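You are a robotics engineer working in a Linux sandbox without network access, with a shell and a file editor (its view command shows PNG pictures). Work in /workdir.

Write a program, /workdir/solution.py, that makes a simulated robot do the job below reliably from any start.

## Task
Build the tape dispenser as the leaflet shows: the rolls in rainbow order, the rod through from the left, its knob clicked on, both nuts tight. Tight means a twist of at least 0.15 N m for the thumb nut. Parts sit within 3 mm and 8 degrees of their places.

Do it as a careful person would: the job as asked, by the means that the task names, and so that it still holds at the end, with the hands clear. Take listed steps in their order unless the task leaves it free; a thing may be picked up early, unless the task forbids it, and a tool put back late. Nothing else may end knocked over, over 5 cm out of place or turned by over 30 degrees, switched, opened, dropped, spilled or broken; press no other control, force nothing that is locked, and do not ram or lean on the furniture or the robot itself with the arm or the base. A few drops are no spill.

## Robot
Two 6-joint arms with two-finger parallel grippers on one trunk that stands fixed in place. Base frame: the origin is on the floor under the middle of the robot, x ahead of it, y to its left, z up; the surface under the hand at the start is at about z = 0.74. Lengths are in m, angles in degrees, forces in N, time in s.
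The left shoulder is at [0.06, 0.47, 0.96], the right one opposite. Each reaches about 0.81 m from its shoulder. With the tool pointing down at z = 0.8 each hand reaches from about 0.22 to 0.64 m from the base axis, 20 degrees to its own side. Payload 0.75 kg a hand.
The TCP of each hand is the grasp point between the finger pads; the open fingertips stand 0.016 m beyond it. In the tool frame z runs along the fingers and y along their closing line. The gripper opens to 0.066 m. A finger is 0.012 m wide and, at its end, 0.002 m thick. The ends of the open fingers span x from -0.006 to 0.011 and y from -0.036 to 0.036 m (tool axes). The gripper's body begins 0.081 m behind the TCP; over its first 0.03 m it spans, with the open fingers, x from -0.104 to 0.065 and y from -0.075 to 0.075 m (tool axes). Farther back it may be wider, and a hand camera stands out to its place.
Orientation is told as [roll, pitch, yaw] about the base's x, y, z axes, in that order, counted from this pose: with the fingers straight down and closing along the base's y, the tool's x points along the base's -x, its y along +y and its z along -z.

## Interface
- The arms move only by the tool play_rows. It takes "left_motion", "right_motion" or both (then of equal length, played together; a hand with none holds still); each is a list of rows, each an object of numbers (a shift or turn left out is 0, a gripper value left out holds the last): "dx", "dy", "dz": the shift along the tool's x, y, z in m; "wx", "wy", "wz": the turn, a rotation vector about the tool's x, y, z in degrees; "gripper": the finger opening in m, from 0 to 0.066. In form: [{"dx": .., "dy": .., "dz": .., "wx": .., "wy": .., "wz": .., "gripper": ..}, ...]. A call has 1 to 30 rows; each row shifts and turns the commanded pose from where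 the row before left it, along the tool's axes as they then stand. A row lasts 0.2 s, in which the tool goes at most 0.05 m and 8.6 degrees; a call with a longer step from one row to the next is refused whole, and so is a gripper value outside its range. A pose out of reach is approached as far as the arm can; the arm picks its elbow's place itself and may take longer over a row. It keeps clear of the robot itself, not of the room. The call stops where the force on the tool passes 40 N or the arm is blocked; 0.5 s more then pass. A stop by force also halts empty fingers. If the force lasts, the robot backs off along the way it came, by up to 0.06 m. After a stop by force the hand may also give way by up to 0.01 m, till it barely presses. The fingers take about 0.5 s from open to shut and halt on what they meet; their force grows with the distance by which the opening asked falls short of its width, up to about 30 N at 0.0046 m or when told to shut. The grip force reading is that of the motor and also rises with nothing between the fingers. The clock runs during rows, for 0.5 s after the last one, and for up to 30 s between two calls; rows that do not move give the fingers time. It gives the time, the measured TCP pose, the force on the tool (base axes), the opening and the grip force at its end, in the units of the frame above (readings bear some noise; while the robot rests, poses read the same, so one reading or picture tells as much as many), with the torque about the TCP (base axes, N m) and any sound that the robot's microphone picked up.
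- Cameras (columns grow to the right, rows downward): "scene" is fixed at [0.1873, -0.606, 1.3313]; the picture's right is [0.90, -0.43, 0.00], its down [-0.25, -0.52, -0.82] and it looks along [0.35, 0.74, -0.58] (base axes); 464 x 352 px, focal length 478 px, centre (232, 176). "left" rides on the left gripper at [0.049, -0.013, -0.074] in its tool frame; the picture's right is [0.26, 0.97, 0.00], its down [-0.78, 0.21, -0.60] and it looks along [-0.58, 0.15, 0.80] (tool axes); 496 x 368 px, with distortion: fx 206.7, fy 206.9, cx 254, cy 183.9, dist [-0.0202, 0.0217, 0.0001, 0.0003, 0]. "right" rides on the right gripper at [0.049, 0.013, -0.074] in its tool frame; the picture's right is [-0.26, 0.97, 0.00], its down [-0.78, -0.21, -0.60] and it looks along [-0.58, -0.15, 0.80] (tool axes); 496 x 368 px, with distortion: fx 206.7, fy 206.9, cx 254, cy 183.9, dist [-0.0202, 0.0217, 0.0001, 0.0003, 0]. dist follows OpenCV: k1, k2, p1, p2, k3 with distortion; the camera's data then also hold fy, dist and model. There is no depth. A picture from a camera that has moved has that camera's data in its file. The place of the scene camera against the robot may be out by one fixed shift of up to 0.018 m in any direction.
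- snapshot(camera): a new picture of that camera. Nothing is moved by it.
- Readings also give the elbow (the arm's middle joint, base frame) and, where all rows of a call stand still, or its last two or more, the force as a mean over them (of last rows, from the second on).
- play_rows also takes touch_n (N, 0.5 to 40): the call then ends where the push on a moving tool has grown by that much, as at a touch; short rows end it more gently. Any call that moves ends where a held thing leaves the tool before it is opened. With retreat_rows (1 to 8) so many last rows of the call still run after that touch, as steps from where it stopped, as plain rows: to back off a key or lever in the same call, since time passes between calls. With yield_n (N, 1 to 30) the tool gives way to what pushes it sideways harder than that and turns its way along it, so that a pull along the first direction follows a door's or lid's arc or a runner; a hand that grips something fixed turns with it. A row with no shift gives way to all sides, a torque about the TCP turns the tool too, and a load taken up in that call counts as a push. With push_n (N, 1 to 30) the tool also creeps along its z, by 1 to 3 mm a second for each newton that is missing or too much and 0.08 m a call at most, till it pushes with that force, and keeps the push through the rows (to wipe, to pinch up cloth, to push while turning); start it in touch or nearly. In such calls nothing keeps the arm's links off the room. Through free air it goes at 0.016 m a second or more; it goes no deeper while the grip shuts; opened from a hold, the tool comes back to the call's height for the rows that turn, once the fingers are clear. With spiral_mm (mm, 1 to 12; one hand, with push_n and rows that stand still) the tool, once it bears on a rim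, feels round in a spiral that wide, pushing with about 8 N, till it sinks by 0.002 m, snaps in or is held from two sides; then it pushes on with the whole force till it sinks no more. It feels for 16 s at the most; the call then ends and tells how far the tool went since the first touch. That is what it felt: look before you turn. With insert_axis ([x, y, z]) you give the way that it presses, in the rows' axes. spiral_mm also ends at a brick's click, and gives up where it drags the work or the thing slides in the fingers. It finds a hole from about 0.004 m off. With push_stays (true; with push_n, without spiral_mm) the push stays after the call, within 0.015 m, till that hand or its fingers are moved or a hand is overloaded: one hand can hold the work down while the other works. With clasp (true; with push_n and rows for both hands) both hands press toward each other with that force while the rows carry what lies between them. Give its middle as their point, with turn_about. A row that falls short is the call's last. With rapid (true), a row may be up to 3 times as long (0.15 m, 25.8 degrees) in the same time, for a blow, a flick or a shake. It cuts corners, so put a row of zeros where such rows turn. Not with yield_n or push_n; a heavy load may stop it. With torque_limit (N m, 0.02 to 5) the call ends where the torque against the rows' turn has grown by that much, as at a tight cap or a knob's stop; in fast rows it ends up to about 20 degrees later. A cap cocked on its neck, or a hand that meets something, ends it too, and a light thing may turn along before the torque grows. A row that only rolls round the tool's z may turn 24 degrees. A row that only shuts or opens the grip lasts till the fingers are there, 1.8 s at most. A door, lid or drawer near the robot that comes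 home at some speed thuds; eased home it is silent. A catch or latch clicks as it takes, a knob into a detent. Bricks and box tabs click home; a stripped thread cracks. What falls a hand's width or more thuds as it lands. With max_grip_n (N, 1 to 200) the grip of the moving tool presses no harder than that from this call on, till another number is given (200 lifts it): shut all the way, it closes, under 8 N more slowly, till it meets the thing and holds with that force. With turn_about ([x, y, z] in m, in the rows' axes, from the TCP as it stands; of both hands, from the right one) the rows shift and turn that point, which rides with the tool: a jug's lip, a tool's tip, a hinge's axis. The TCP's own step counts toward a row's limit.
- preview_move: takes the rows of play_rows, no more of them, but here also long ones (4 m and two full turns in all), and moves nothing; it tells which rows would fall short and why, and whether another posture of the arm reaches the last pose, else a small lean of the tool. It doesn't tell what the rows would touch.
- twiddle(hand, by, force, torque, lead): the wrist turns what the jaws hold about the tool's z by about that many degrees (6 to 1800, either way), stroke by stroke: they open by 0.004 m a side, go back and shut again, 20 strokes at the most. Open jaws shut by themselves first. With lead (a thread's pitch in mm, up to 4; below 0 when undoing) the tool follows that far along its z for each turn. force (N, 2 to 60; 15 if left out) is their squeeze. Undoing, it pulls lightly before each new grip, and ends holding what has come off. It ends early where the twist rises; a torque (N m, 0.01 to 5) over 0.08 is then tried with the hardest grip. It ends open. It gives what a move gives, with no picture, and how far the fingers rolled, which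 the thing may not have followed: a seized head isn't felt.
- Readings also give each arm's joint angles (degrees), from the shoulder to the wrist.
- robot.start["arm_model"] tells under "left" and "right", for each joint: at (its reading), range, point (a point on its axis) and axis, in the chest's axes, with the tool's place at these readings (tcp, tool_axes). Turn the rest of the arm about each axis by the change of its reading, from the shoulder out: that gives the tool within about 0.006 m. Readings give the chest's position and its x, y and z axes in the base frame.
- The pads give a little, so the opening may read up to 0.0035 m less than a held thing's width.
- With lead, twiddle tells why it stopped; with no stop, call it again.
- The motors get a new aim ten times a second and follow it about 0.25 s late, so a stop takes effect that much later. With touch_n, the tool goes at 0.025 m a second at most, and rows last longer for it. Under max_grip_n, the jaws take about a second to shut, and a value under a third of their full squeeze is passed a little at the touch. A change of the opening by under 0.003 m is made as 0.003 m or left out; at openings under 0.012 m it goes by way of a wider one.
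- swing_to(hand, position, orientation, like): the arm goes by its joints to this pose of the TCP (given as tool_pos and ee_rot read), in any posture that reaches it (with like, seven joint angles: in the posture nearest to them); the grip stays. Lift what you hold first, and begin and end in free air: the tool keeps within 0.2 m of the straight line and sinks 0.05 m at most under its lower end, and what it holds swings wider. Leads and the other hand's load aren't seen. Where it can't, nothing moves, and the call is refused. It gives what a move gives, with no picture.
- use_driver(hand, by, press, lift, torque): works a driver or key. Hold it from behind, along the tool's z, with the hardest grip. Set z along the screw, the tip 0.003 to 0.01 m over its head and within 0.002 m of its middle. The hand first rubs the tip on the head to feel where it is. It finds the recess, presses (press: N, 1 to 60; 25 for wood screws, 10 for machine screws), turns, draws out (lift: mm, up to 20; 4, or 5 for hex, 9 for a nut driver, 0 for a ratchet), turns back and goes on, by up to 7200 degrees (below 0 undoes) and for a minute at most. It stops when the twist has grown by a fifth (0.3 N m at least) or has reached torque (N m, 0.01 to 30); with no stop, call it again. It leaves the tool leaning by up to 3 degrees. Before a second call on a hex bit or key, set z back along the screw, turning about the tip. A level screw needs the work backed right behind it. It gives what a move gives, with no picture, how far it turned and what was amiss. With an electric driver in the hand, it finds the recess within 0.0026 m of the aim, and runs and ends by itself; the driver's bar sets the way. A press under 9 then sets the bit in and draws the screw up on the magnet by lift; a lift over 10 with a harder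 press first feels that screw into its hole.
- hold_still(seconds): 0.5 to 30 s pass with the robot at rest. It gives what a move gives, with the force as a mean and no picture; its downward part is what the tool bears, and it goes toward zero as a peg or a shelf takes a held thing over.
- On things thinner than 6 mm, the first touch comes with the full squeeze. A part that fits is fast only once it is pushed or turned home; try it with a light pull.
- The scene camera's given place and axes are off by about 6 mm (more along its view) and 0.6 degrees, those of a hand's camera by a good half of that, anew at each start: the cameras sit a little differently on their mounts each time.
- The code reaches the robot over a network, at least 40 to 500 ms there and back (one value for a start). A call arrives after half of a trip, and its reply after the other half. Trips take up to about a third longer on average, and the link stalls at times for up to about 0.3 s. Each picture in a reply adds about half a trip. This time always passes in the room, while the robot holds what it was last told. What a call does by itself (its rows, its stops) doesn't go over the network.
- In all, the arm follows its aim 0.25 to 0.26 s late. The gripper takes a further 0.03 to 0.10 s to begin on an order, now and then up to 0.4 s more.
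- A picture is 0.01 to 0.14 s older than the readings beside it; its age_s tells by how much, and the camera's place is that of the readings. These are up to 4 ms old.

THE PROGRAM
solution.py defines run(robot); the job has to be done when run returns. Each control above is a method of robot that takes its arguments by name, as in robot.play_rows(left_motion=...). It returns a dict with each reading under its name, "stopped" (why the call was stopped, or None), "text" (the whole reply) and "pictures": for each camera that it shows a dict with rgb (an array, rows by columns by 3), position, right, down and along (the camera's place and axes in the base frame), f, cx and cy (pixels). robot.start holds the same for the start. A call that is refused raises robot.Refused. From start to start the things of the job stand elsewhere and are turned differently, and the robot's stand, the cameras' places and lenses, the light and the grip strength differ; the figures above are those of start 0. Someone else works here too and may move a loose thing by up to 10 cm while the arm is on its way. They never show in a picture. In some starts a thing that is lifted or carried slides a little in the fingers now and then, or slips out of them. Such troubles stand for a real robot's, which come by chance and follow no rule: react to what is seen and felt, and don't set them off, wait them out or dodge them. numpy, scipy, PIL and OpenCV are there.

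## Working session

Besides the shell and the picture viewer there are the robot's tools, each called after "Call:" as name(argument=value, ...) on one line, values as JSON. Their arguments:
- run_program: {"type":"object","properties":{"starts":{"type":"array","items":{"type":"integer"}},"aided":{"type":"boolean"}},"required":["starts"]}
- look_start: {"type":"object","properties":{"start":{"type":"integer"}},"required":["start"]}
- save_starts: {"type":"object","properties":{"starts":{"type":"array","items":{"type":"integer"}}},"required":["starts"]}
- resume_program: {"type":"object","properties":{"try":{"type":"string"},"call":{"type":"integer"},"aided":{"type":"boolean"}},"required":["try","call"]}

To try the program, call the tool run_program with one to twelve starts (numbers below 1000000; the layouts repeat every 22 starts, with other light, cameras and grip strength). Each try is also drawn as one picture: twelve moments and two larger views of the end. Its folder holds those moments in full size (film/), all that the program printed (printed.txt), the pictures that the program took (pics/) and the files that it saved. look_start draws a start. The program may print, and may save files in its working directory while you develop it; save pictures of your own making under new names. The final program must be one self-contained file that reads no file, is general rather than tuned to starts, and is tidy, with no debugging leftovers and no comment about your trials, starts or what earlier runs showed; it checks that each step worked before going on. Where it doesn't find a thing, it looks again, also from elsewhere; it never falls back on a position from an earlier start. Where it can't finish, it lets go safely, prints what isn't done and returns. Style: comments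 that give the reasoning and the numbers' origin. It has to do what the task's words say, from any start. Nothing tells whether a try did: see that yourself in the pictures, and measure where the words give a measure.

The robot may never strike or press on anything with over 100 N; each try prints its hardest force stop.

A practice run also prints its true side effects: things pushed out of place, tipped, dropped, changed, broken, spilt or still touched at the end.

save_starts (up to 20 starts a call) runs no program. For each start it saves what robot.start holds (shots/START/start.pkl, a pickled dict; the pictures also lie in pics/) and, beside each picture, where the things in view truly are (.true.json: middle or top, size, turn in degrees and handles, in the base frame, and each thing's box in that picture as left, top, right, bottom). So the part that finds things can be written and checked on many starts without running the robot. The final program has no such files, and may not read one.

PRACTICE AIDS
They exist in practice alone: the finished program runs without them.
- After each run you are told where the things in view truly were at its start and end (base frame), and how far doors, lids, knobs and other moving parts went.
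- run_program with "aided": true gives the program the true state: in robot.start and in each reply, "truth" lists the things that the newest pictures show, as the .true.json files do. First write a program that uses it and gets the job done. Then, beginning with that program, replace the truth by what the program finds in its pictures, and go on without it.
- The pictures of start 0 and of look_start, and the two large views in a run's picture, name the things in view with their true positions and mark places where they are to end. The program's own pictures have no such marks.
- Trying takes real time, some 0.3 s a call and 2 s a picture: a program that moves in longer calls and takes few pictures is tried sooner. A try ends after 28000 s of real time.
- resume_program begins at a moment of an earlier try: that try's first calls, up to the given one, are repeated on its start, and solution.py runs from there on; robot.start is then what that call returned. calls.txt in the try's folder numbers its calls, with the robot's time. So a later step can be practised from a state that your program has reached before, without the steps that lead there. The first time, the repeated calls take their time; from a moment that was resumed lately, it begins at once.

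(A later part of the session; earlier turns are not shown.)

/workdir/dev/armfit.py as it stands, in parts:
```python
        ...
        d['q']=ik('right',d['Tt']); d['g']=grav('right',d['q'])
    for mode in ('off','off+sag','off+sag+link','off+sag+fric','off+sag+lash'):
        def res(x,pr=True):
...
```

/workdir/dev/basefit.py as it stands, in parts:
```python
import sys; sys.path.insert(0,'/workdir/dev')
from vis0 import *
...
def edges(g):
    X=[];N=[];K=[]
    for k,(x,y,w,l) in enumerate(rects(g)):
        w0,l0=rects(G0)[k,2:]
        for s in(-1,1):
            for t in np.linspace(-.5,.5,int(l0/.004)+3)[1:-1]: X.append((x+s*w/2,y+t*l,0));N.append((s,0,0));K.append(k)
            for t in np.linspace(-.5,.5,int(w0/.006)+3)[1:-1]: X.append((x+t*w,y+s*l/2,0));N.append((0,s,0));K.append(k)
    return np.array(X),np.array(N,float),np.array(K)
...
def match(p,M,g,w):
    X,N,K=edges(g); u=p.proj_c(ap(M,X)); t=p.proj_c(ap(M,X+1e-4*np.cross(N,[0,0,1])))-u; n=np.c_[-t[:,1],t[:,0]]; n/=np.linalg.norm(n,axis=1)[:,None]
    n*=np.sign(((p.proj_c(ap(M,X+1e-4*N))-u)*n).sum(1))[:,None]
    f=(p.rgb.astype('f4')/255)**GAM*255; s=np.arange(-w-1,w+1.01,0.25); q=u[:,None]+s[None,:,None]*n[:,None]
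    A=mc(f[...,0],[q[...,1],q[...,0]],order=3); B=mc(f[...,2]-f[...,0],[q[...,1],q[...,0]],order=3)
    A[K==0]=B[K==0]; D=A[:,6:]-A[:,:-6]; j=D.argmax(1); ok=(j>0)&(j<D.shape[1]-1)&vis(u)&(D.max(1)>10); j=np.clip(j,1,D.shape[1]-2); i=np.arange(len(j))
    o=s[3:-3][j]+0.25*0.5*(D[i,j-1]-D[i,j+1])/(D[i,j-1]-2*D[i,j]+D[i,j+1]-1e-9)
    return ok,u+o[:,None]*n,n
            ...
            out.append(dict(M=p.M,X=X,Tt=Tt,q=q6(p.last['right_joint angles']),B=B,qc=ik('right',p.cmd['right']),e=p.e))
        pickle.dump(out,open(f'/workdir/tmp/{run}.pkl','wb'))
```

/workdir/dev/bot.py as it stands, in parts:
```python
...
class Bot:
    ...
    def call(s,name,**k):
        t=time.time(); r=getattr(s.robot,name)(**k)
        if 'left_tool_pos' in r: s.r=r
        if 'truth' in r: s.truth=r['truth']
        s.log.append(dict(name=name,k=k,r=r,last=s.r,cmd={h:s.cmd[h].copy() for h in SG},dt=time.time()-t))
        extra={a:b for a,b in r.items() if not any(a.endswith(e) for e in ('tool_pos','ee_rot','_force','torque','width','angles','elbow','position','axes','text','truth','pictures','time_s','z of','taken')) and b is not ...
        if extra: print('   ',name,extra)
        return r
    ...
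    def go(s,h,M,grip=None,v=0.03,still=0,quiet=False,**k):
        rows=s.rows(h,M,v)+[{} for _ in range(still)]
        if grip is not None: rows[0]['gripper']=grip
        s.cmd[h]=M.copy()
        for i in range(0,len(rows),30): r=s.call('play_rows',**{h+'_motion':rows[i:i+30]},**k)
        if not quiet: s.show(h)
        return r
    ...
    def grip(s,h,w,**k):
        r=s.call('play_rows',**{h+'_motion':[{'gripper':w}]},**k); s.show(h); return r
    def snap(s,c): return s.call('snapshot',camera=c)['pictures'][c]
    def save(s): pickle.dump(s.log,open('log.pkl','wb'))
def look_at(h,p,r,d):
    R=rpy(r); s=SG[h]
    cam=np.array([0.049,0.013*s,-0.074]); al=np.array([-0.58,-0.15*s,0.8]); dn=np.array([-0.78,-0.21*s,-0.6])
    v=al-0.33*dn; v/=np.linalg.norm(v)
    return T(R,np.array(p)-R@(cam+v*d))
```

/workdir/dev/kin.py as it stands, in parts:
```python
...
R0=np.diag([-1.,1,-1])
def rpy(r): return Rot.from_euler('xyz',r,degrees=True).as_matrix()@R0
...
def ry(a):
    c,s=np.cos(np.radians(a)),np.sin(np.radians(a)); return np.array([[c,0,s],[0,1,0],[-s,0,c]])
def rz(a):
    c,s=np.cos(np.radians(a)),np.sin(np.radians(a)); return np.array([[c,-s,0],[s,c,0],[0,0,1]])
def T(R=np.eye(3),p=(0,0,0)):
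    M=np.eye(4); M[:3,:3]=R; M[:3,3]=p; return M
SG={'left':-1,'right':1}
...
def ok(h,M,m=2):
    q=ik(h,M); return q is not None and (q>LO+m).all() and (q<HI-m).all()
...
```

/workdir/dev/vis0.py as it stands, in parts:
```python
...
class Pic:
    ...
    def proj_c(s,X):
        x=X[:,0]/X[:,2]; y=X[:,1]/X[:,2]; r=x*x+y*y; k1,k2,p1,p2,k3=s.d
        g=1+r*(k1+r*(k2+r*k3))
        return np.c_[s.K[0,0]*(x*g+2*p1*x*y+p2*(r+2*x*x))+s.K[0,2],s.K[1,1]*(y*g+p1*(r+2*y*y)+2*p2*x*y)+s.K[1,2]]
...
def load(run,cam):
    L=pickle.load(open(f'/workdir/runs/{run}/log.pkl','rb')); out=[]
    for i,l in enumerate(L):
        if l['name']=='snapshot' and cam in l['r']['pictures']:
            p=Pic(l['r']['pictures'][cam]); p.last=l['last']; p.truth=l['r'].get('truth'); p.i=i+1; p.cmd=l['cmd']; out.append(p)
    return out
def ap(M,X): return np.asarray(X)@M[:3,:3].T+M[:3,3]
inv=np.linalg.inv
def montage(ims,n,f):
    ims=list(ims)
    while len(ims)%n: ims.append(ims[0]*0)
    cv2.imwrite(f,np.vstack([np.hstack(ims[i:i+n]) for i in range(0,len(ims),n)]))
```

```bash
cd /workdir && cat > dev/armfit2.py <<'E'
import sys; sys.path.insert(0,'/workdir/dev')
from basefit import *
np.set_printoptions(suppress=True,linewidth=200,precision=2,floatmode='fixed',sign=' ')
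def E(d): return T(Rot.from_rotvec(d[3:],degrees=True).as_matrix(),d[:3]/1e3)
def grav(h,q):
    M,pts,ax=fk(h,q,True); e,w=pts[2],pts[3]; s=pts[0]
    ms=[(0.8,s+(e-s)*0.7,1),(0.75,e+(w-e)*0.6,2),(0.9,w+M[:3,2]*0.085,5)]
    return np.array([sum(np.cross(c-pts[j],[0,0,-9.81*m])@ax[j] for m,c,k in ms if k>=j) for j in range(6)])
g=np.array([26,4.6,50.85,9.67,80.4,16.9,28.1,24.4]); X,_,K=edges(g)
for run in sys.argv[1:]:
    D=pickle.load(open(f'/workdir/tmp/{run}.pkl','rb')); P=load(run,'right')
    print('X spread',np.std([d['X'][:3,3] for d in D],0)*1e3, np.mean([d['X'] for d in D],0)[:3].ravel()*1000)
    Xm=np.mean([d['X'] for d in D],0)
    for d,p in zip(D,P):
        d['q']=ik('right',p.T@inv(Xm)); d['g']=grav('right',d['q']); d['m']=match(p,d['M'],g,2)
    for mode in ('off','off+K','off+sag','off+sag+link','off+sag+fric','off+sag+lash'):
        def res(x,pr=True):
            r=[]
            for d,p in zip(D,P):
                dq=x[:6].copy()
                if 'sag' in mode: dq+=x[18:24]*d['g']
                if 'fric' in mode: dq+=x[24:30]*(d['qc']-d['q'])
                if 'lash' in mode: dq+=x[24:30]*np.tanh(d['g']/0.03)
                Tr=fk('right',d['q']+dq)
                if 'link' in mode:
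                    _,pts,_=fk('right',d['q'],True); Tr[:3,3]+=(x[24]*(pts[2]-pts[1])+x[25]*(pts[3]-pts[2]))/300
                M=inv(Tr@E(x[6:12])@Xm)@d['B']@E(x[12:18]); ok,q,n=d['m']
                u=p.proj_c(ap(M,X[ok]))
                if 'K' in mode: u=u+x[24:26]+(u-[254,184])*x[26]/200
                r.append(((u-q[ok])*n[ok]).sum(1))
            if not pr: return np.array([np.median(abs(a)) for a in r])
            r=np.concatenate(r)
            return np.r_[np.sign(r)*np.sqrt(np.log1p((r/.5)**2)),x/np.r_[[3]*6,2,2,2,.4,.4,.4,5,5,5,.5,.5,.3,[2]*6,[2]*6]]
        x0=np.zeros(30)
        if mode!='off': x0[:18]=x[:18]
        x=least_squares(res,x0,max_nfev=25).x
        e=res(x,False); print(run,mode,'med px %.3f'%e.mean(),'free %.3f'%np.mean([d['e'] for d in D])); print('   q',x[:6],'cam',x[6:12],'B',x[12:18]); print('   sag',x[18:24],x[24:])
        if mode in('off','off+sag+lash'): print(e)
E
time python3 dev/armfit2.py 004_start0 004_start7
```

```text
X spread [ 0.26  0.24  0.18] [-256.57 -775.80 -576.46   48.49  966.53 -205.90 -153.08   12.86    0.07 -596.44  802.66  -74.36]
004_start0 off med px 0.181 free 0.148
   q [ 0.42  0.60 -0.25 -1.23 -0.15  0.54] cam [ 1.15  1.20 -2.37 -0.17  0.03  0.01] B [-0.80 -0.88 -2.85  0.63  0.30  0.03]
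   sag [ 0.00  0.00  0.00  0.00  0.00  0.00] [ 0.00  0.00  0.00  0.00  0.00  0.00]
[ 0.23  0.16  0.32  0.11  0.14  0.12  0.10  0.21  0.13  0.21  0.16  0.12  0.16  0.20  0.21  0.16  0.23  0.21  0.23  0.15  0.26  0.14  0.20  0.14  0.23  0.21  0.13  0.21  0.19  0.11  0.14  0.25]
004_start0 off+K med px 0.180 free 0.148
   q [ 0.42  0.61 -0.25 -1.23 -0.15  0.54] cam [ 1.07  1.16 -2.62 -0.16 -0.06  0.01] B [-0.81 -0.88 -2.88  0.64  0.30  0.03]
   sag [ 0.00  0.00 -0.00  0.00  0.00 -0.00] [ 0.03  0.42 -0.00  0.00  0.00  0.00]
004_start0 off+sag med px 0.177 free 0.148
   q [ 0.42  0.54 -0.14 -1.24 -0.17  0.53] cam [ 1.20  1.19 -2.22 -0.17  0.01  0.01] B [-1.54 -0.73 -3.58  0.63  0.39  0.03]
   sag [-0.00  0.01 -0.00  0.17 -0.04  0.00] [ 0.00  0.00  0.00  0.00  0.00  0.00]
004_start0 off+sag+link med px 0.177 free 0.148
   q [ 0.39  0.39 -0.09 -1.24 -0.16  0.54] cam [ 1.21  1.19 -2.45 -0.18  0.01  0.01] B [-1.97 -0.89 -3.00  0.62  0.35 -0.01]
   sag [ 0.00  0.02 -0.00  0.17 -0.02  0.00] [-0.39 -0.10  0.00  0.00  0.00  0.00]
004_start0 off+sag+fric med px 0.177 free 0.148
   q [ 0.41  0.50 -0.14 -1.24 -0.18  0.52] cam [ 1.23  1.19 -2.21 -0.17 -0.00  0.01] B [-1.74 -0.82 -3.57  0.62  0.40  0.03]
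   sag [ 0.00  0.01  0.01  0.19 -0.07 -0.00] [ 0.01  0.00  0.01  0.03  0.00  0.02]
004_start0 off+sag+lash med px 0.177 free 0.148
   q [ 0.41  0.30 -0.07 -1.24 -0.17  0.52] cam [ 1.22  1.17 -2.20 -0.18  0.01  0.01] B [-1.52 -0.81 -3.14  0.62  0.35  0.03]
   sag [-0.00  0.01 -0.01  0.17 -0.08  0.00] [ 0.00  0.14 -0.03 -0.00  0.01  0.00]
[ 0.24  0.15  0.29  0.10  0.13  0.13  0.10  0.22  0.14  0.24  0.13  0.12  0.18  0.20  0.22  0.15  0.19  0.21  0.22  0.16  0.24  0.10  0.19  0.13  0.19  0.22  0.14  0.22  0.21  0.13  0.14  0.21]
X spread [ 0.27  0.20  0.18] [-256.10 -775.73 -576.76   48.62  966.65 -205.54 -152.78   12.99   -0.04 -596.65  802.50  -74.32]
004_start7 off med px 0.219 free 0.163
   q [ 0.10  0.28 -0.40  0.52 -1.57  2.89] cam [-2.57 -0.83  3.59 -0.09 -0.27  0.05] B [-1.55 -5.40 -0.29  0.46 -0.15  0.06]
   sag [ 0.00  0.00  0.00  0.00  0.00  0.00] [ 0.00  0.00  0.00  0.00  0.00  0.00]
[ 0.35  0.29  0.18  0.21  0.21  0.14  0.32  0.21  0.24  0.21  0.20  0.16  0.24  0.34  0.11  0.18  0.15  0.22  0.23  0.14  0.31  0.33  0.16  0.23  0.12  0.22  0.15  0.30  0.16  0.16  0.14  0.40]
004_start7 off+K med px 0.218 free 0.163
   q [ 0.10  0.33 -0.41  0.51 -1.58  2.88] cam [-2.70 -0.82  3.14 -0.06 -0.42  0.05] B [-1.55 -5.33 -0.60  0.47 -0.14  0.06]
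   sag [ 0.00 -0.00 -0.00 -0.00  0.00 -0.00] [ 0.07  0.66  0.01  0.00  0.00  0.00]
004_start7 off+sag med px 0.213 free 0.163
   q [ 0.11 -0.11 -0.21  0.51 -1.56  2.91] cam [-2.57 -0.88  3.24 -0.11 -0.27  0.05] B [-1.50 -5.34  1.77  0.33 -0.17  0.06]
   sag [ 0.00  0.02 -0.02 -0.08 -0.19  0.00] [ 0.00  0.00  0.00  0.00  0.00  0.00]
004_start7 off+sag+link med px 0.207 free 0.163
   q [ 0.15 -0.20 -0.09  0.51 -1.51  2.90] cam [-2.53 -0.93  2.04 -0.12 -0.28  0.05] B [-1.24 -4.63  6.59 -0.03 -0.21  0.10]
   sag [-0.00 -0.01 -0.09 -0.31 -0.32 -0.00] [-0.54 -2.21  0.00  0.00  0.00  0.00]
004_start7 off+sag+fric med px 0.191 free 0.163
   q [ 0.15  0.69 -0.35  0.53 -1.60  2.96] cam [-2.59 -0.97  4.22 -0.14 -0.26  0.05] B [-1.20 -4.65 -3.25  0.69 -0.15  0.05]
   sag [ 0.00 -0.01 -0.02  0.18  0.07  0.00] [ 0.13  0.02  0.04  0.15  0.08  0.10]
004_start7 off+sag+lash med px 0.212 free 0.163
   q [ 0.13 -0.05 -0.16  0.51 -1.58  2.93] cam [-2.58 -0.91  3.20 -0.13 -0.26  0.05] B [-1.33 -5.15  1.38  0.37 -0.18  0.05]
   sag [ 0.00  0.02 -0.01 -0.00 -0.22 -0.00] [-0.00 -0.02 -0.07 -0.02  0.00  0.00]
[ 0.31  0.27  0.18  0.19  0.22  0.13  0.32  0.21  0.25  0.21  0.18  0.16  0.25  0.30  0.13  0.22  0.16  0.20  0.19  0.14  0.33  0.29  0.16  0.18  0.14  0.20  0.20  0.24  0.16  0.16  0.15  0.39]
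real	0m33.947s
user	0m48.761s
sys	0m0.439s
```

```bash
cd /workdir && sed -i "s/'tool_pos','ee_rot','_force'/'tool_pos','ee_rot','force'/" dev/bot.py && cat > solution.py <<'E'
import sys; sys.path.insert(0,'/workdir/dev')
from bot import *
def run(robot):
    b=Bot(robot); sys.stdout=open('out.txt','w')
    try: main(b)
    finally: b.save(); sys.stdout.flush()
def main(b):
    np.set_printoptions(suppress=True,linewidth=200)
    TT=list(b.truth)
    def get(n): return [t for t in TT if t['name']==n]
    home={h:T(rpy([0,0,0]),[0.33,-0.3*SG[h],1.0]) for h in SG}
    for h in SG: b.go(h,home[h])
    b.snap('scene')
    rng=np.random.default_rng(1)
    def look(h,c,d0,d1,n):
        for k in range(n):
            for it in range(1500):
                r=[rng.uniform(-35,35),rng.uniform(-40,35),SG[h]*rng.uniform(-60,120)]
                M=look_at(h,c,r,rng.uniform(d0,d1+it*1e-4))
                if ok(h,M,4) and M[2,3]>0.85 and M[0,3]<0.66 and M[0,3]>0.3 and M[1,3]<0.3:
                    b.go(h,M,still=1); b.snap(h)
                    for t in b.truth:
                        if not any(t['centre']==o['centre'] for o in TT): TT.append(t)
                    break
    rod=np.array(get('dispenser rod')[0]['centre'])
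    h='right'
    look(h,get('dispenser base')[0]['centre'],.18,.25,8)
    look(h,min([t['centre'] for t in get('end plate')],key=lambda c:c[1]),.13,.18,3)
    look(h,[0.6,-0.15,0.75],.2,.25,2)
    for t in get('thumb nut'): look(h,t['centre'],.13,.18,2)
    look(h,min([t['centre'] for t in get('spotted tape roll')],key=lambda c:c[1]),.13,.18,3)
    if get('tear bar')[0]['centre'][1]<0: look(h,get('tear bar')[0]['centre'],.13,.2,4)
    b.go(h,home[h]); h='left'
    look(h,get('dispenser base')[0]['centre'],.2,.3,3)
    for t in get('end plate')+get('divider')[2:3]: look(h,t['centre'],.13,.2,2)
    for t in get('spotted tape roll'): look(h,t['centre'],.13,.2,1)
    look(h,rod+[0,.07,0],.13,.2,3); look(h,rod,.13,.2,2)
    if get('tear bar')[0]['centre'][1]>0: look(h,get('tear bar')[0]['centre'],.13,.2,4)
    b.go(h,home[h])
    pickle.dump(TT,open('things.pkl','wb'))
    if abs(rod[1]-0.141)<0.002:
        for h in SG:
            b.go(h,T(rpy([0,0,0]),[0.33,-0.3*SG[h],0.92]))
            for w in (0.066,0.045,0.025,0.012,0.0): b.grip(h,w); b.snap(h)
            b.grip(h,0.066)
        b.go('right',T(rz(80)@ry(-45)@R0,[0.38,-0.09,0.99]))
        for yaw in (0,-45,-90,-135,-180+1):
            b.go('left',T(rpy([0,0,yaw]),[0.40,0.12,0.92]),still=1); b.snap('right')
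        b.snap('scene')
E
```

```text
(no output)
```

Call:
run_program(starts=[0,8,21,11], aided=true)

```text
start 0: the program ran to its end; ended at 170 s after 121 calls; force stops 0; side effects: none; picture: runs/005_start0/film.png
truly, at the start (base frame, m): dispenser base middle [0.424, -0.151, 0.767], turned 57.0 degrees; end plate middle [0.423, 0.222, 0.776], turned -99.0 degrees; end plate middle [0.394, 0.038, 0.776], turned -99.0 degrees; divider middle [0.418, 0.191, 0.772], turned -99.0 degrees; divider middle [0.413, 0.16, 0.772], turned -99.0 degrees; divider middle [0.408, 0.13, 0.772], turned -99.0 degrees; divider middle [0.403, 0.099, 0.772], turned -99.0 degrees; divider middle [0.398, 0.068, 0.772], turned -99.0 degrees; spotted tape roll middle [0.507, 0.134, 0.769], turned -86.0 degrees; spotted tape roll middle [0.5, 0.236, 0.769], turned -86.0 degrees; spotted tape roll middle [0.511, 0.066, 0.769], turned -86.0 degrees; spotted tape roll middle [0.502, 0.202, 0.769], turned -86.0 degrees; spotted tape roll middle [0.509, 0.1, 0.769], turned -86.0 degrees; spotted tape roll middle [0.504, 0.168, 0.769], turned -86.0 degrees; dispenser rod middle [0.62, 0.141, 0.762], turned -179.0 degrees; tear bar middle [0.532, 0.299, 0.746], turned -169.0 degrees
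truly, at the end (base frame, m): dispenser base middle [0.424, -0.151, 0.767], turned 57.0 degrees; end plate middle [0.423, 0.222, 0.776], turned -99.0 degrees; end plate middle [0.394, 0.038, 0.776], turned -99.0 degrees; divider middle [0.418, 0.191, 0.772], turned -99.0 degrees; divider middle [0.413, 0.16, 0.772], turned -99.0 degrees; divider middle [0.408, 0.13, 0.772], turned -99.0 degrees; divider middle [0.403, 0.099, 0.772], turned -99.0 degrees; divider middle [0.398, 0.068, 0.772], turned -99.0 degrees; spotted tape roll middle [0.507, 0.134, 0.769], turned -86.0 degrees; spotted tape roll middle [0.5, 0.236, 0.769], turned -86.0 degrees; spotted tape roll middle [0.511, 0.066, 0.769], turned -86.0 degrees; spotted tape roll middle [0.502, 0.202, 0.769], turned -86.0 degrees; spotted tape roll middle [0.509, 0.1, 0.769], turned -86.0 degrees; spotted tape roll middle [0.504, 0.168, 0.769], turned -86.0 degrees; dispenser rod middle [0.62, 0.141, 0.762], turned -179.0 degrees; tear bar middle [0.532, 0.299, 0.746], turned -169.0 degrees

start 8: the program ran to its end; ended at 162 s after 93 calls; force stops 0; side effects: none; picture: runs/005_start8/film.png
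truly, at the start (base frame, m): dispenser base middle [0.452, -0.238, 0.767], turned -104.0 degrees; end plate middle [0.311, 0.064, 0.776], turned -99.0 degrees; end plate middle [0.283, -0.12, 0.776], turned -99.0 degrees; divider middle [0.306, 0.034, 0.772], turned -99.0 degrees; divider middle [0.302, 0.003, 0.772], turned -99.0 degrees; divider middle [0.297, -0.028, 0.772], turned -99.0 degrees; divider middle [0.292, -0.058, 0.772], turned -99.0 degrees; divider middle [0.287, -0.089, 0.772], turned -99.0 degrees; spotted tape roll middle [0.437, 0.01, 0.769], turned -84.0 degrees; spotted tape roll middle [0.395, 0.185, 0.747], turned -118.0 degrees; spotted tape roll middle [0.444, -0.057, 0.769], turned -84.0 degrees; spotted tape roll middle [0.602, 0.144, 0.747], turned 122.0 degrees; spotted tape roll middle [0.44, -0.023, 0.769], turned -84.0 degrees; spotted tape roll middle [0.468, 0.066, 0.761], turned 11.0 degrees; dispenser rod middle [0.612, -0.013, 0.762], turned 180.0 degrees; tear bar middle [0.588, -0.287, 0.757], turned -86.0 degrees
truly, at the end (base frame, m): dispenser base middle [0.452, -0.238, 0.767], turned -104.0 degrees; end plate middle [0.283, -0.12, 0.776], turned -99.0 degrees; divider middle [0.297, -0.028, 0.772], turned -99.0 degrees; divider middle [0.292, -0.058, 0.772], turned -99.0 degrees; divider middle [0.287, -0.089, 0.772], turned -99.0 degrees; spotted tape roll middle [0.437, 0.01, 0.769], turned -84.0 degrees; spotted tape roll middle [0.395, 0.185, 0.747], turned -118.0 degrees; spotted tape roll middle [0.444, -0.057, 0.769], turned -84.0 degrees; spotted tape roll middle [0.602, 0.144, 0.747], turned 122.0 degrees; spotted tape roll middle [0.44, -0.023, 0.769], turned -84.0 degrees; spotted tape roll middle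 [0.468, 0.066, 0.761], turned 11.0 degrees; dispenser rod middle [0.612, -0.013, 0.762], turned 180.0 degrees; tear bar middle [0.588, -0.287, 0.757], turned -86.0 degrees; rod knob middle [0.448, -0.091, 0.761], turned -84.0 degrees; thumb nut middle [0.587, -0.251, 0.748], turned -5.0 degrees; thumb nut middle [0.636, -0.197, 0.747], turned 10.0 degrees

start 21: the program ran to its end; ended at 132 s after 85 calls; force stops 0; side effects: none; picture: runs/005_start21/film.png
truly, at the start (base frame, m): dispenser base middle [0.407, -0.13, 0.767], turned 118.0 degrees; end plate middle [0.312, 0.201, 0.776], turned -69.0 degrees; end plate middle [0.377, 0.026, 0.776], turned -69.0 degrees; divider middle [0.322, 0.172, 0.772], turned -69.0 degrees; divider middle [0.333, 0.143, 0.772], turned -69.0 degrees; divider middle [0.344, 0.113, 0.772], turned -69.0 degrees; divider middle [0.355, 0.084, 0.772], turned -69.0 degrees; divider middle [0.366, 0.055, 0.772], turned -69.0 degrees; spotted tape roll middle [0.502, 0.139, 0.769], turned -89.0 degrees; spotted tape roll middle [0.297, 0.282, 0.747], turned 21.0 degrees; spotted tape roll middle [0.503, 0.071, 0.769], turned -89.0 degrees; spotted tape roll middle [0.364, 0.293, 0.747], turned 68.0 degrees; spotted tape roll middle [0.502, 0.105, 0.769], turned -89.0 degrees; spotted tape roll middle [0.502, 0.173, 0.769], turned -89.0 degrees; dispenser rod middle [0.641, 0.148, 0.762], turned 174.0 degrees; tear bar middle [0.566, -0.087, 0.746], turned 72.0 degrees
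truly, at the end (base frame, m): dispenser base middle [0.407, -0.13, 0.767], turned 118.0 degrees; end plate middle [0.312, 0.201, 0.776], turned -69.0 degrees; end plate middle [0.377, 0.026, 0.776], turned -69.0 degrees; divider middle [0.322, 0.172, 0.772], turned -69.0 degrees; divider middle [0.333, 0.143, 0.772], turned -69.0 degrees; divider middle [0.344, 0.113, 0.772], turned -69.0 degrees; divider middle [0.355, 0.084, 0.772], turned -69.0 degrees; divider middle [0.366, 0.055, 0.772], turned -69.0 degrees; spotted tape roll middle [0.502, 0.139, 0.769], turned -89.0 degrees; spotted tape roll middle [0.297, 0.282, 0.747], turned 21.0 degrees; spotted tape roll middle [0.503, 0.071, 0.769], turned -89.0 degrees; spotted tape roll middle [0.364, 0.293, 0.747], turned 68.0 degrees; spotted tape roll middle [0.502, 0.105, 0.769], turned -89.0 degrees; spotted tape roll middle [0.502, 0.173, 0.769], turned -89.0 degrees; dispenser rod middle [0.641, 0.148, 0.762], turned 174.0 degrees; tear bar middle [0.566, -0.087, 0.746], turned 72.0 degrees

start 11: the program ran to its end; ended at 153 s after 85 calls; force stops 1, the hardest at 40 N; side effects: none; picture: runs/005_start11/film.png
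truly, at the start (base frame, m): dispenser base middle [0.422, -0.265, 0.767], turned -70.0 degrees; end plate middle [0.428, 0.121, 0.776], turned -94.0 degrees; end plate middle [0.416, -0.064, 0.776], turned -94.0 degrees; divider middle [0.426, 0.09, 0.772], turned -94.0 degrees; divider middle [0.424, 0.059, 0.772], turned -94.0 degrees; divider middle [0.422, 0.028, 0.772], turned -94.0 degrees; divider middle [0.42, -0.002, 0.772], turned -94.0 degrees; divider middle [0.418, -0.033, 0.772], turned -94.0 degrees; spotted tape roll middle [0.519, -0.015, 0.769], turned -93.0 degrees; spotted tape roll middle [0.636, 0.136, 0.747], turned -170.0 degrees; spotted tape roll middle [0.515, -0.083, 0.769], turned -93.0 degrees; spotted tape roll middle [0.523, 0.053, 0.769], turned -93.0 degrees; spotted tape roll middle [0.517, -0.049, 0.769], turned -93.0 degrees; spotted tape roll middle [0.521, 0.019, 0.769], turned -93.0 degrees; dispenser rod middle [0.638, -0.103, 0.762], turned -177.0 degrees; tear bar middle [0.592, -0.105, 0.762], turned -87.0 degrees
truly, at the end (base frame, m): dispenser base middle [0.422, -0.265, 0.767], turned -70.0 degrees; end plate middle [0.428, 0.121, 0.776], turned -94.0 degrees; end plate middle [0.416, -0.064, 0.776], turned -94.0 degrees; divider middle [0.426, 0.09, 0.772], turned -94.0 degrees; divider middle [0.42, -0.002, 0.772], turned -94.0 degrees; divider middle [0.418, -0.033, 0.772], turned -94.0 degrees; spotted tape roll middle [0.519, -0.015, 0.769], turned -93.0 degrees; spotted tape roll middle [0.636, 0.136, 0.747], turned -170.0 degrees; spotted tape roll middle [0.515, -0.083, 0.769], turned -93.0 degrees; spotted tape roll middle [0.523, 0.053, 0.769], turned -93.0 degrees; spotted tape roll middle [0.517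, -0.049, 0.769], turned -93.0 degrees; spotted tape roll middle [0.521, 0.019, 0.769], turned -93.0 degrees; dispenser rod middle [0.638, -0.103, 0.762], turned -177.0 degrees; tear bar middle [0.592, -0.105, 0.762], turned -87.0 degrees; rod knob middle [0.513, -0.117, 0.761], turned -93.0 degrees; thumb nut middle [0.588, -0.312, 0.747], turned -1.0 degrees
```

```bash
cd /workdir; ls -la --time-style=full-iso runs/005_start*/{solution.py,log.pkl} | cut -c 30-; python3 -c "
import pickle
for s in (0,8,21,11):
    for t in pickle.load(open(f'runs/005_start{s}/things.pkl','rb'))[16:]: print(s,t['name'],t['centre'],t['size'],t['yaw'],t['tilt'])
" | grep -v fabric
```

```text
4356 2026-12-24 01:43:44.390413151 +0000 runs/005_start0/log.pkl
2366 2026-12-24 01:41:02.049690347 +0000 runs/005_start0/solution.py
0344 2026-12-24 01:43:05.430414901 +0000 runs/005_start11/log.pkl
2366 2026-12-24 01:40:59.621761309 +0000 runs/005_start11/solution.py
7825 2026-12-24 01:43:03.882414970 +0000 runs/005_start21/log.pkl
2366 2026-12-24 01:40:59.532503957 +0000 runs/005_start21/solution.py
8023 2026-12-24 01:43:13.586414535 +0000 runs/005_start8/log.pkl
2366 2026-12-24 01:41:01.598837019 +0000 runs/005_start8/solution.py
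0 rod knob [0.513, 0.032, 0.761] [0.022, 0.022, 0.02] -86.0 90
8 rod knob [0.448, -0.091, 0.761] [0.022, 0.022, 0.02] -84.0 90
8 thumb nut [0.587, -0.251, 0.748] [0.025, 0.025, 0.015] -5.0 8
8 thumb nut [0.636, -0.197, 0.747] [0.025, 0.025, 0.015] 10.0 0
8 plate holder [0.297, -0.028, 0.748] [0.22, 0.066, 0.016] -99.0 0
8 tape holder [0.437, 0.01, 0.747] [0.24, 0.05, 0.014] -84.0 0
8 rod rest [0.588, -0.011, 0.75] [0.2, 0.075, 0.021] -90.0 0
8 ink swatch [0.416, 0.266, 0.791] [0.028, 0.003, 0.038] -90.0 0
8 nib section [0.456, 0.266, 0.775] [0.016, 0.016, 0.058] -90.0 0
8 ink cartridge [0.498, 0.266, 0.792] [0.007, 0.007, 0.052] 90.0 0
8 pen barrel [0.582, 0.266, 0.799] [0.016, 0.016, 0.076] 90.0 0
8 pen cap [0.54, 0.266, 0.79] [0.018, 0.018, 0.058] -90.0 0
11 rod knob [0.513, -0.117, 0.761] [0.022, 0.022, 0.02] -93.0 90
11 thumb nut [0.588, -0.312, 0.747] [0.025, 0.025, 0.015] -1.0 0
11 thumb nut [0.578, -0.374, 0.747] [0.025, 0.025, 0.015] 140.0 0
11 plate holder [0.422, 0.028, 0.748] [0.22, 0.066, 0.016] -94.0 0
11 tape holder [0.519, -0.015, 0.747] [0.24, 0.05, 0.014] -93.0 0
```

```bash
cd /workdir && grep -B1 -A2 play_rows runs/005_start*/out.txt | cut -c 1-400; cat > tmp/a.py <<'E'
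import sys; sys.path.insert(0,'/workdir/dev')
from vis0 import *
def lab(p):
    im=p.rgb[:,:,::-1].copy(); cv2.putText(im,str(p.i),(5,20),0,0.7,(0,0,255),2); return im
P=load('005_start0','left'); montage([lab(p)[:260] for p in P[3:24]],4,'tmp/a.png')
P=load('005_start0','right'); montage([lab(p) for p in P[-10:]+load('005_start0','scene')[-1:]],4,'tmp/b.png')
E
python3 tmp/a.py
```

```text
runs/005_start11/out.txt-77 l 135.8 cmd [590.5  18.2 857.2] err [-1.6 -2.3  3.8] [-0.1  0.  -0.4] F [-14.8, 11.0, 0.6] w 0.066 0.0
runs/005_start11/out.txt:    play_rows {'stopped': 'stopped in row 16 (left hand): the force on the tool passed its limit at 40 N (the readings are from after the stop); the commanded pose is now the measured one', 'stops so far': '1, the hardest at 40 N', 'stopped in row 16 (left hand)': 'the force on the tool passed its limit at 40 N (the readings are from after the stop); the commanded pose is 
runs/005_start11/out.txt-79 l 140.5 cmd [592.5  15.3 851.2] err [ -3.1   2.8 -22.7] [-2.2  5.8  7. ] F [-22.8, 18.7, -1.0] w 0.066 0.0
runs/005_start11/out.txt:    play_rows {'stops so far': '1, the hardest at 40 N'}
runs/005_start11/out.txt-81 l 145.3 cmd [560.4 -24.5 884.5] err [  5.9   4.8 -40.9] [-0.9  7.2  7.4] F [18.2, -15.0, -5.8] w 0.066 0.1
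runs/005_start11/out.txt:    play_rows {'left hand out of reach, approached as far as the arm can': 'row 5 (row 5: joint 2 at its end (1 is at the shoulder); short by 0.007 m and 6.0 degrees)', 'stops so far': '1, the hardest at 40 N'}
runs/005_start11/out.txt-83 l 147.9 cmd [558.4 -46.8 852.9] err [  6.3  12.9 -16.3] [-12.5  18.1  19. ] F [13.5, -13.6, -2.8] w 0.066 0.0
runs/005_start11/out.txt:    play_rows {'stops so far': '1, the hardest at 40 N'}
runs/005_start11/out.txt-85 l 152.6 cmd [ 330.  300. 1000.] err [-52.2 -41.9   0.8] [-13.4  16.8  18.2] F [12.0, -7.0, 1.5] w 0.066 0.0Traceback (most recent call last):
  File "/workdir/tmp/a.py", line 6, in <module>
    P=load('005_start0','right'); montage([lab(p) for p in P[-10:]+load('005_start0','scene')[-1:]],4,'tmp/b.png')
                                  ~~~~~~~^^^^^^^^^^^^^^^^^^^^^^^^^^^^^^^^^^^^^^^^^^^^^^^^^^^^^^^^^^^^^^^^^^^^^^^^^
  File "/workdir/dev/vis0.py", line 26, in montage
    cv2.imwrite(f,np.vstack([np.hstack(ims[i:i+n]) for i in range(0,len(ims),n)]))
                             ~~~~~~~~~^^^^^^^^^^^^
    return _nx.concatenate(arrs, 1, dtype=dtype, casting=casting)
           ~~~~~~~~~~~~~~~^^^^^^^^^^^^^^^^^^^^^^^^^^^^^^^^^^^^^^^
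ValueError: all the input array dimensions except for the concatenation axis must match exactly, but along dimension 0, the array at index 0 has size 368 and the array at index 2 has size 352
```

View /workdir/tmp/a.png

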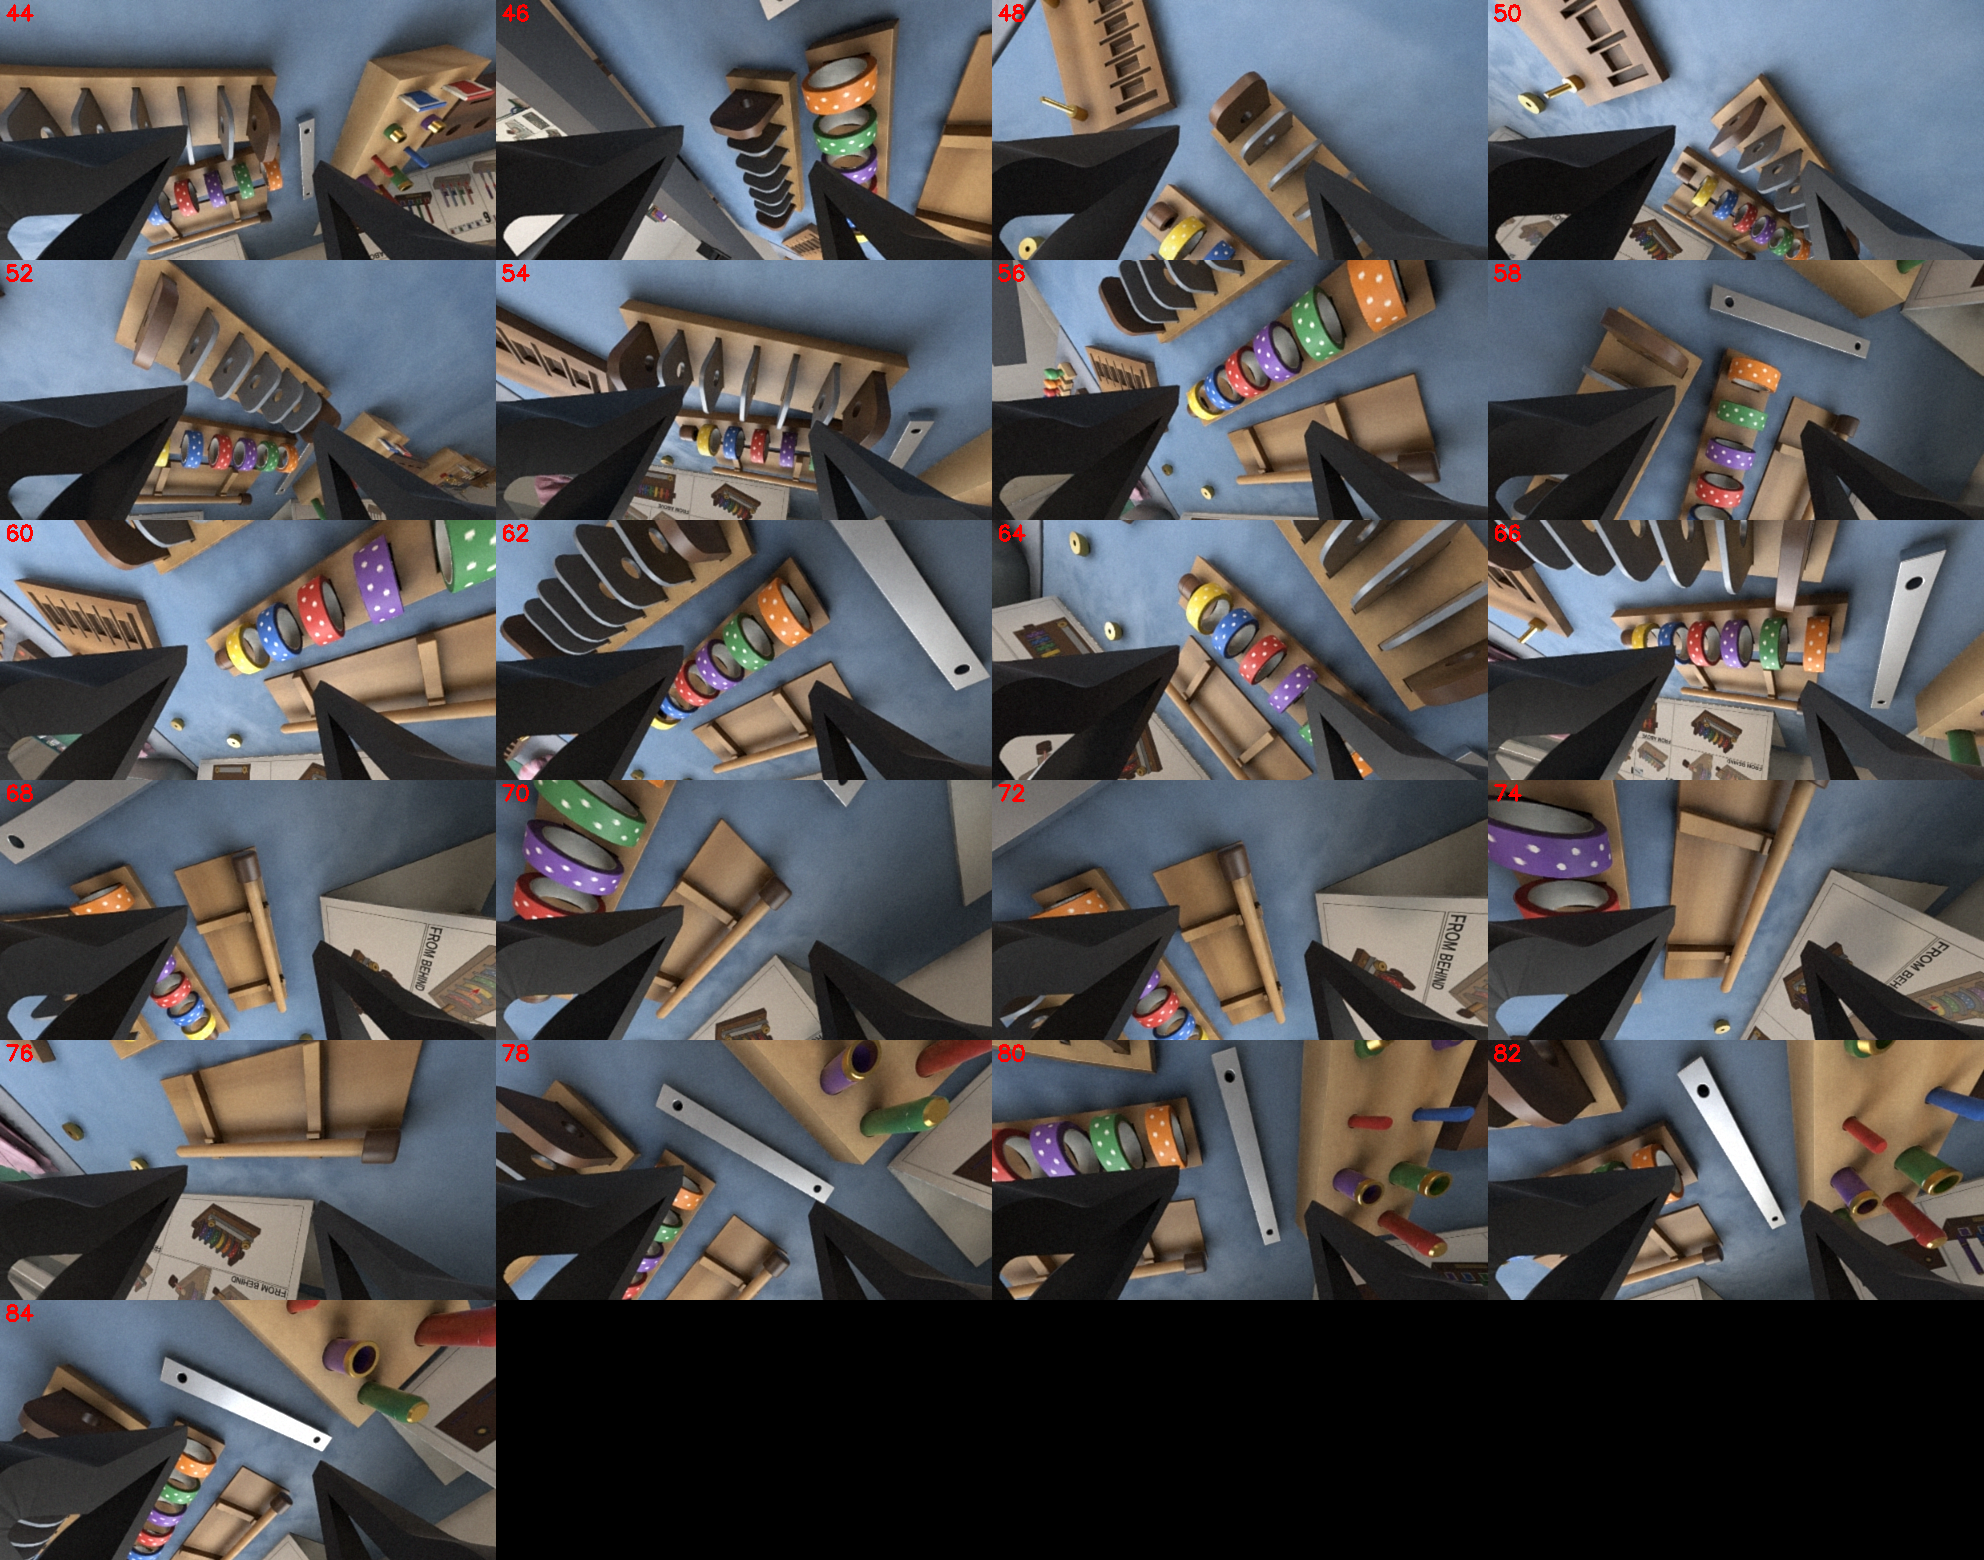

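View /workdir/tmp/b.png

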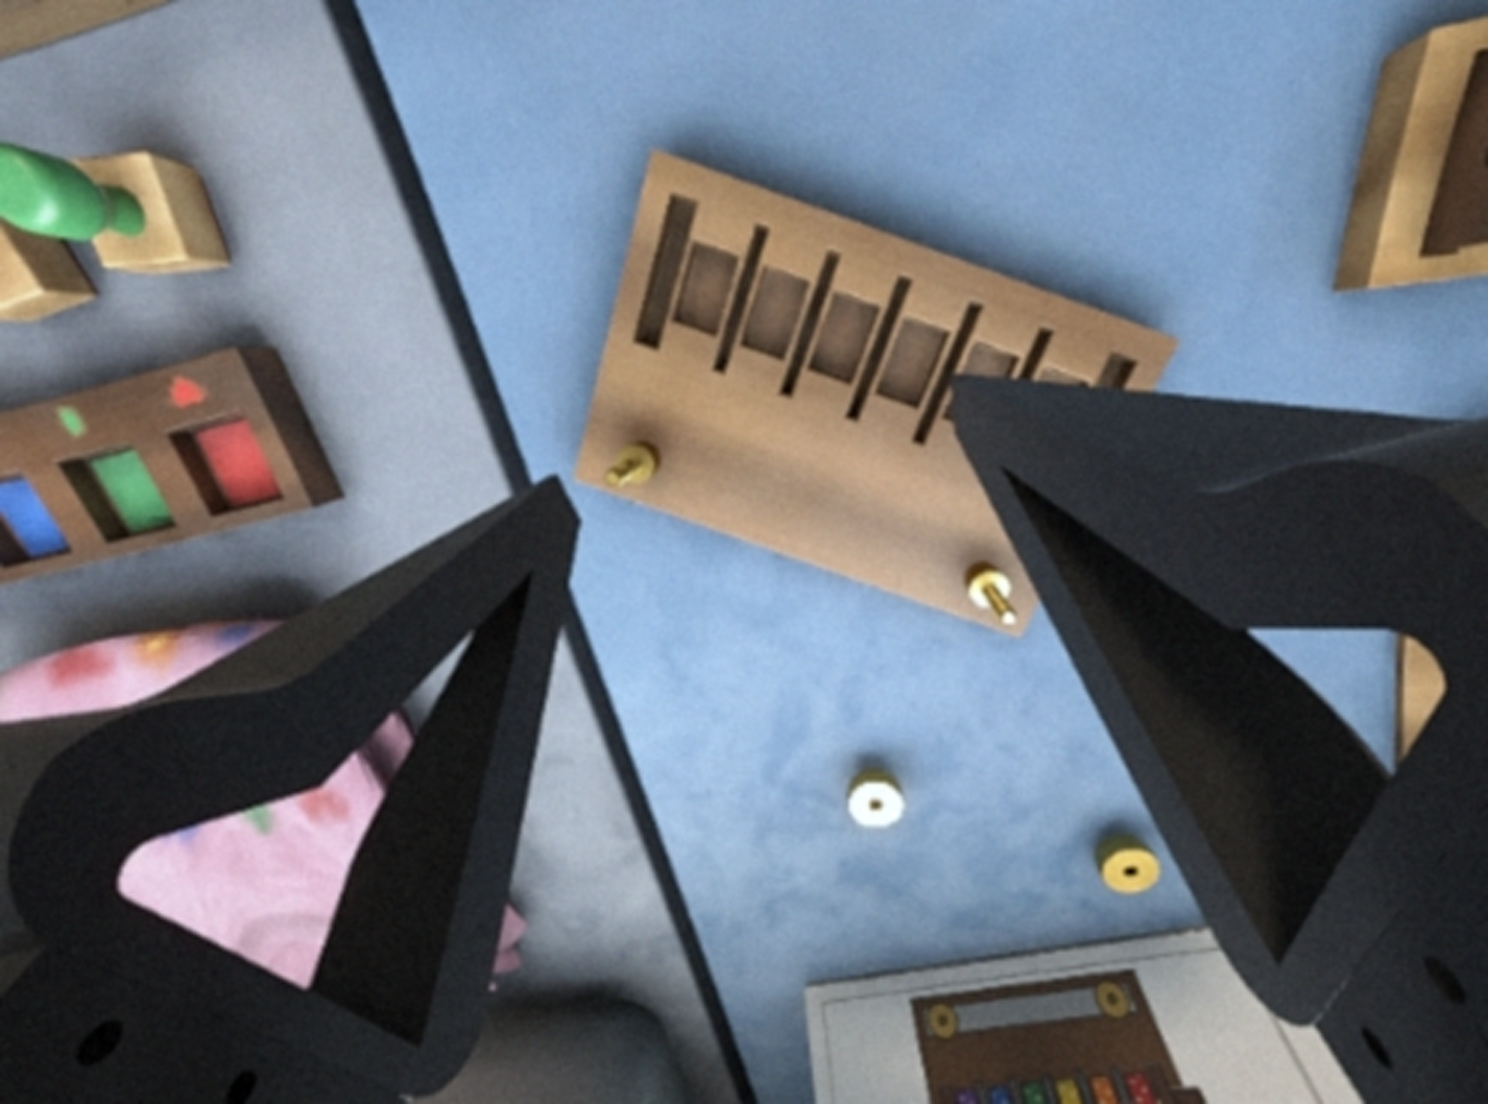

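```bash
cd /workdir && cat > tmp/a.py <<'E'
import sys; sys.path.insert(0,'/workdir/dev')
from vis0 import *
def lab(p):
    im=((p.rgb[:,:,::-1]/255)**0.6*255).astype('u1').copy(); cv2.putText(im,str(p.i),(5,20),0,0.7,(0,0,255),2); return im
P=load('005_start0','right'); montage([lab(p) for p in P[-9:]],3,'tmp/b.png')
print([(p.i,p.last['right_width']) for p in P[-10:]])
P=load('005_start8','right'); montage([lab(p)[:230] for p in P[10:]],4,'tmp/a.png')
E
python3 tmp/a.py
```

```text
[(100, 0.066), (102, 0.0449), (104, 0.0251), (106, 0.0119), (108, 0.0), (112, 0.066), (114, 0.066), (116, 0.066), (118, 0.066), (120, 0.066)]
```

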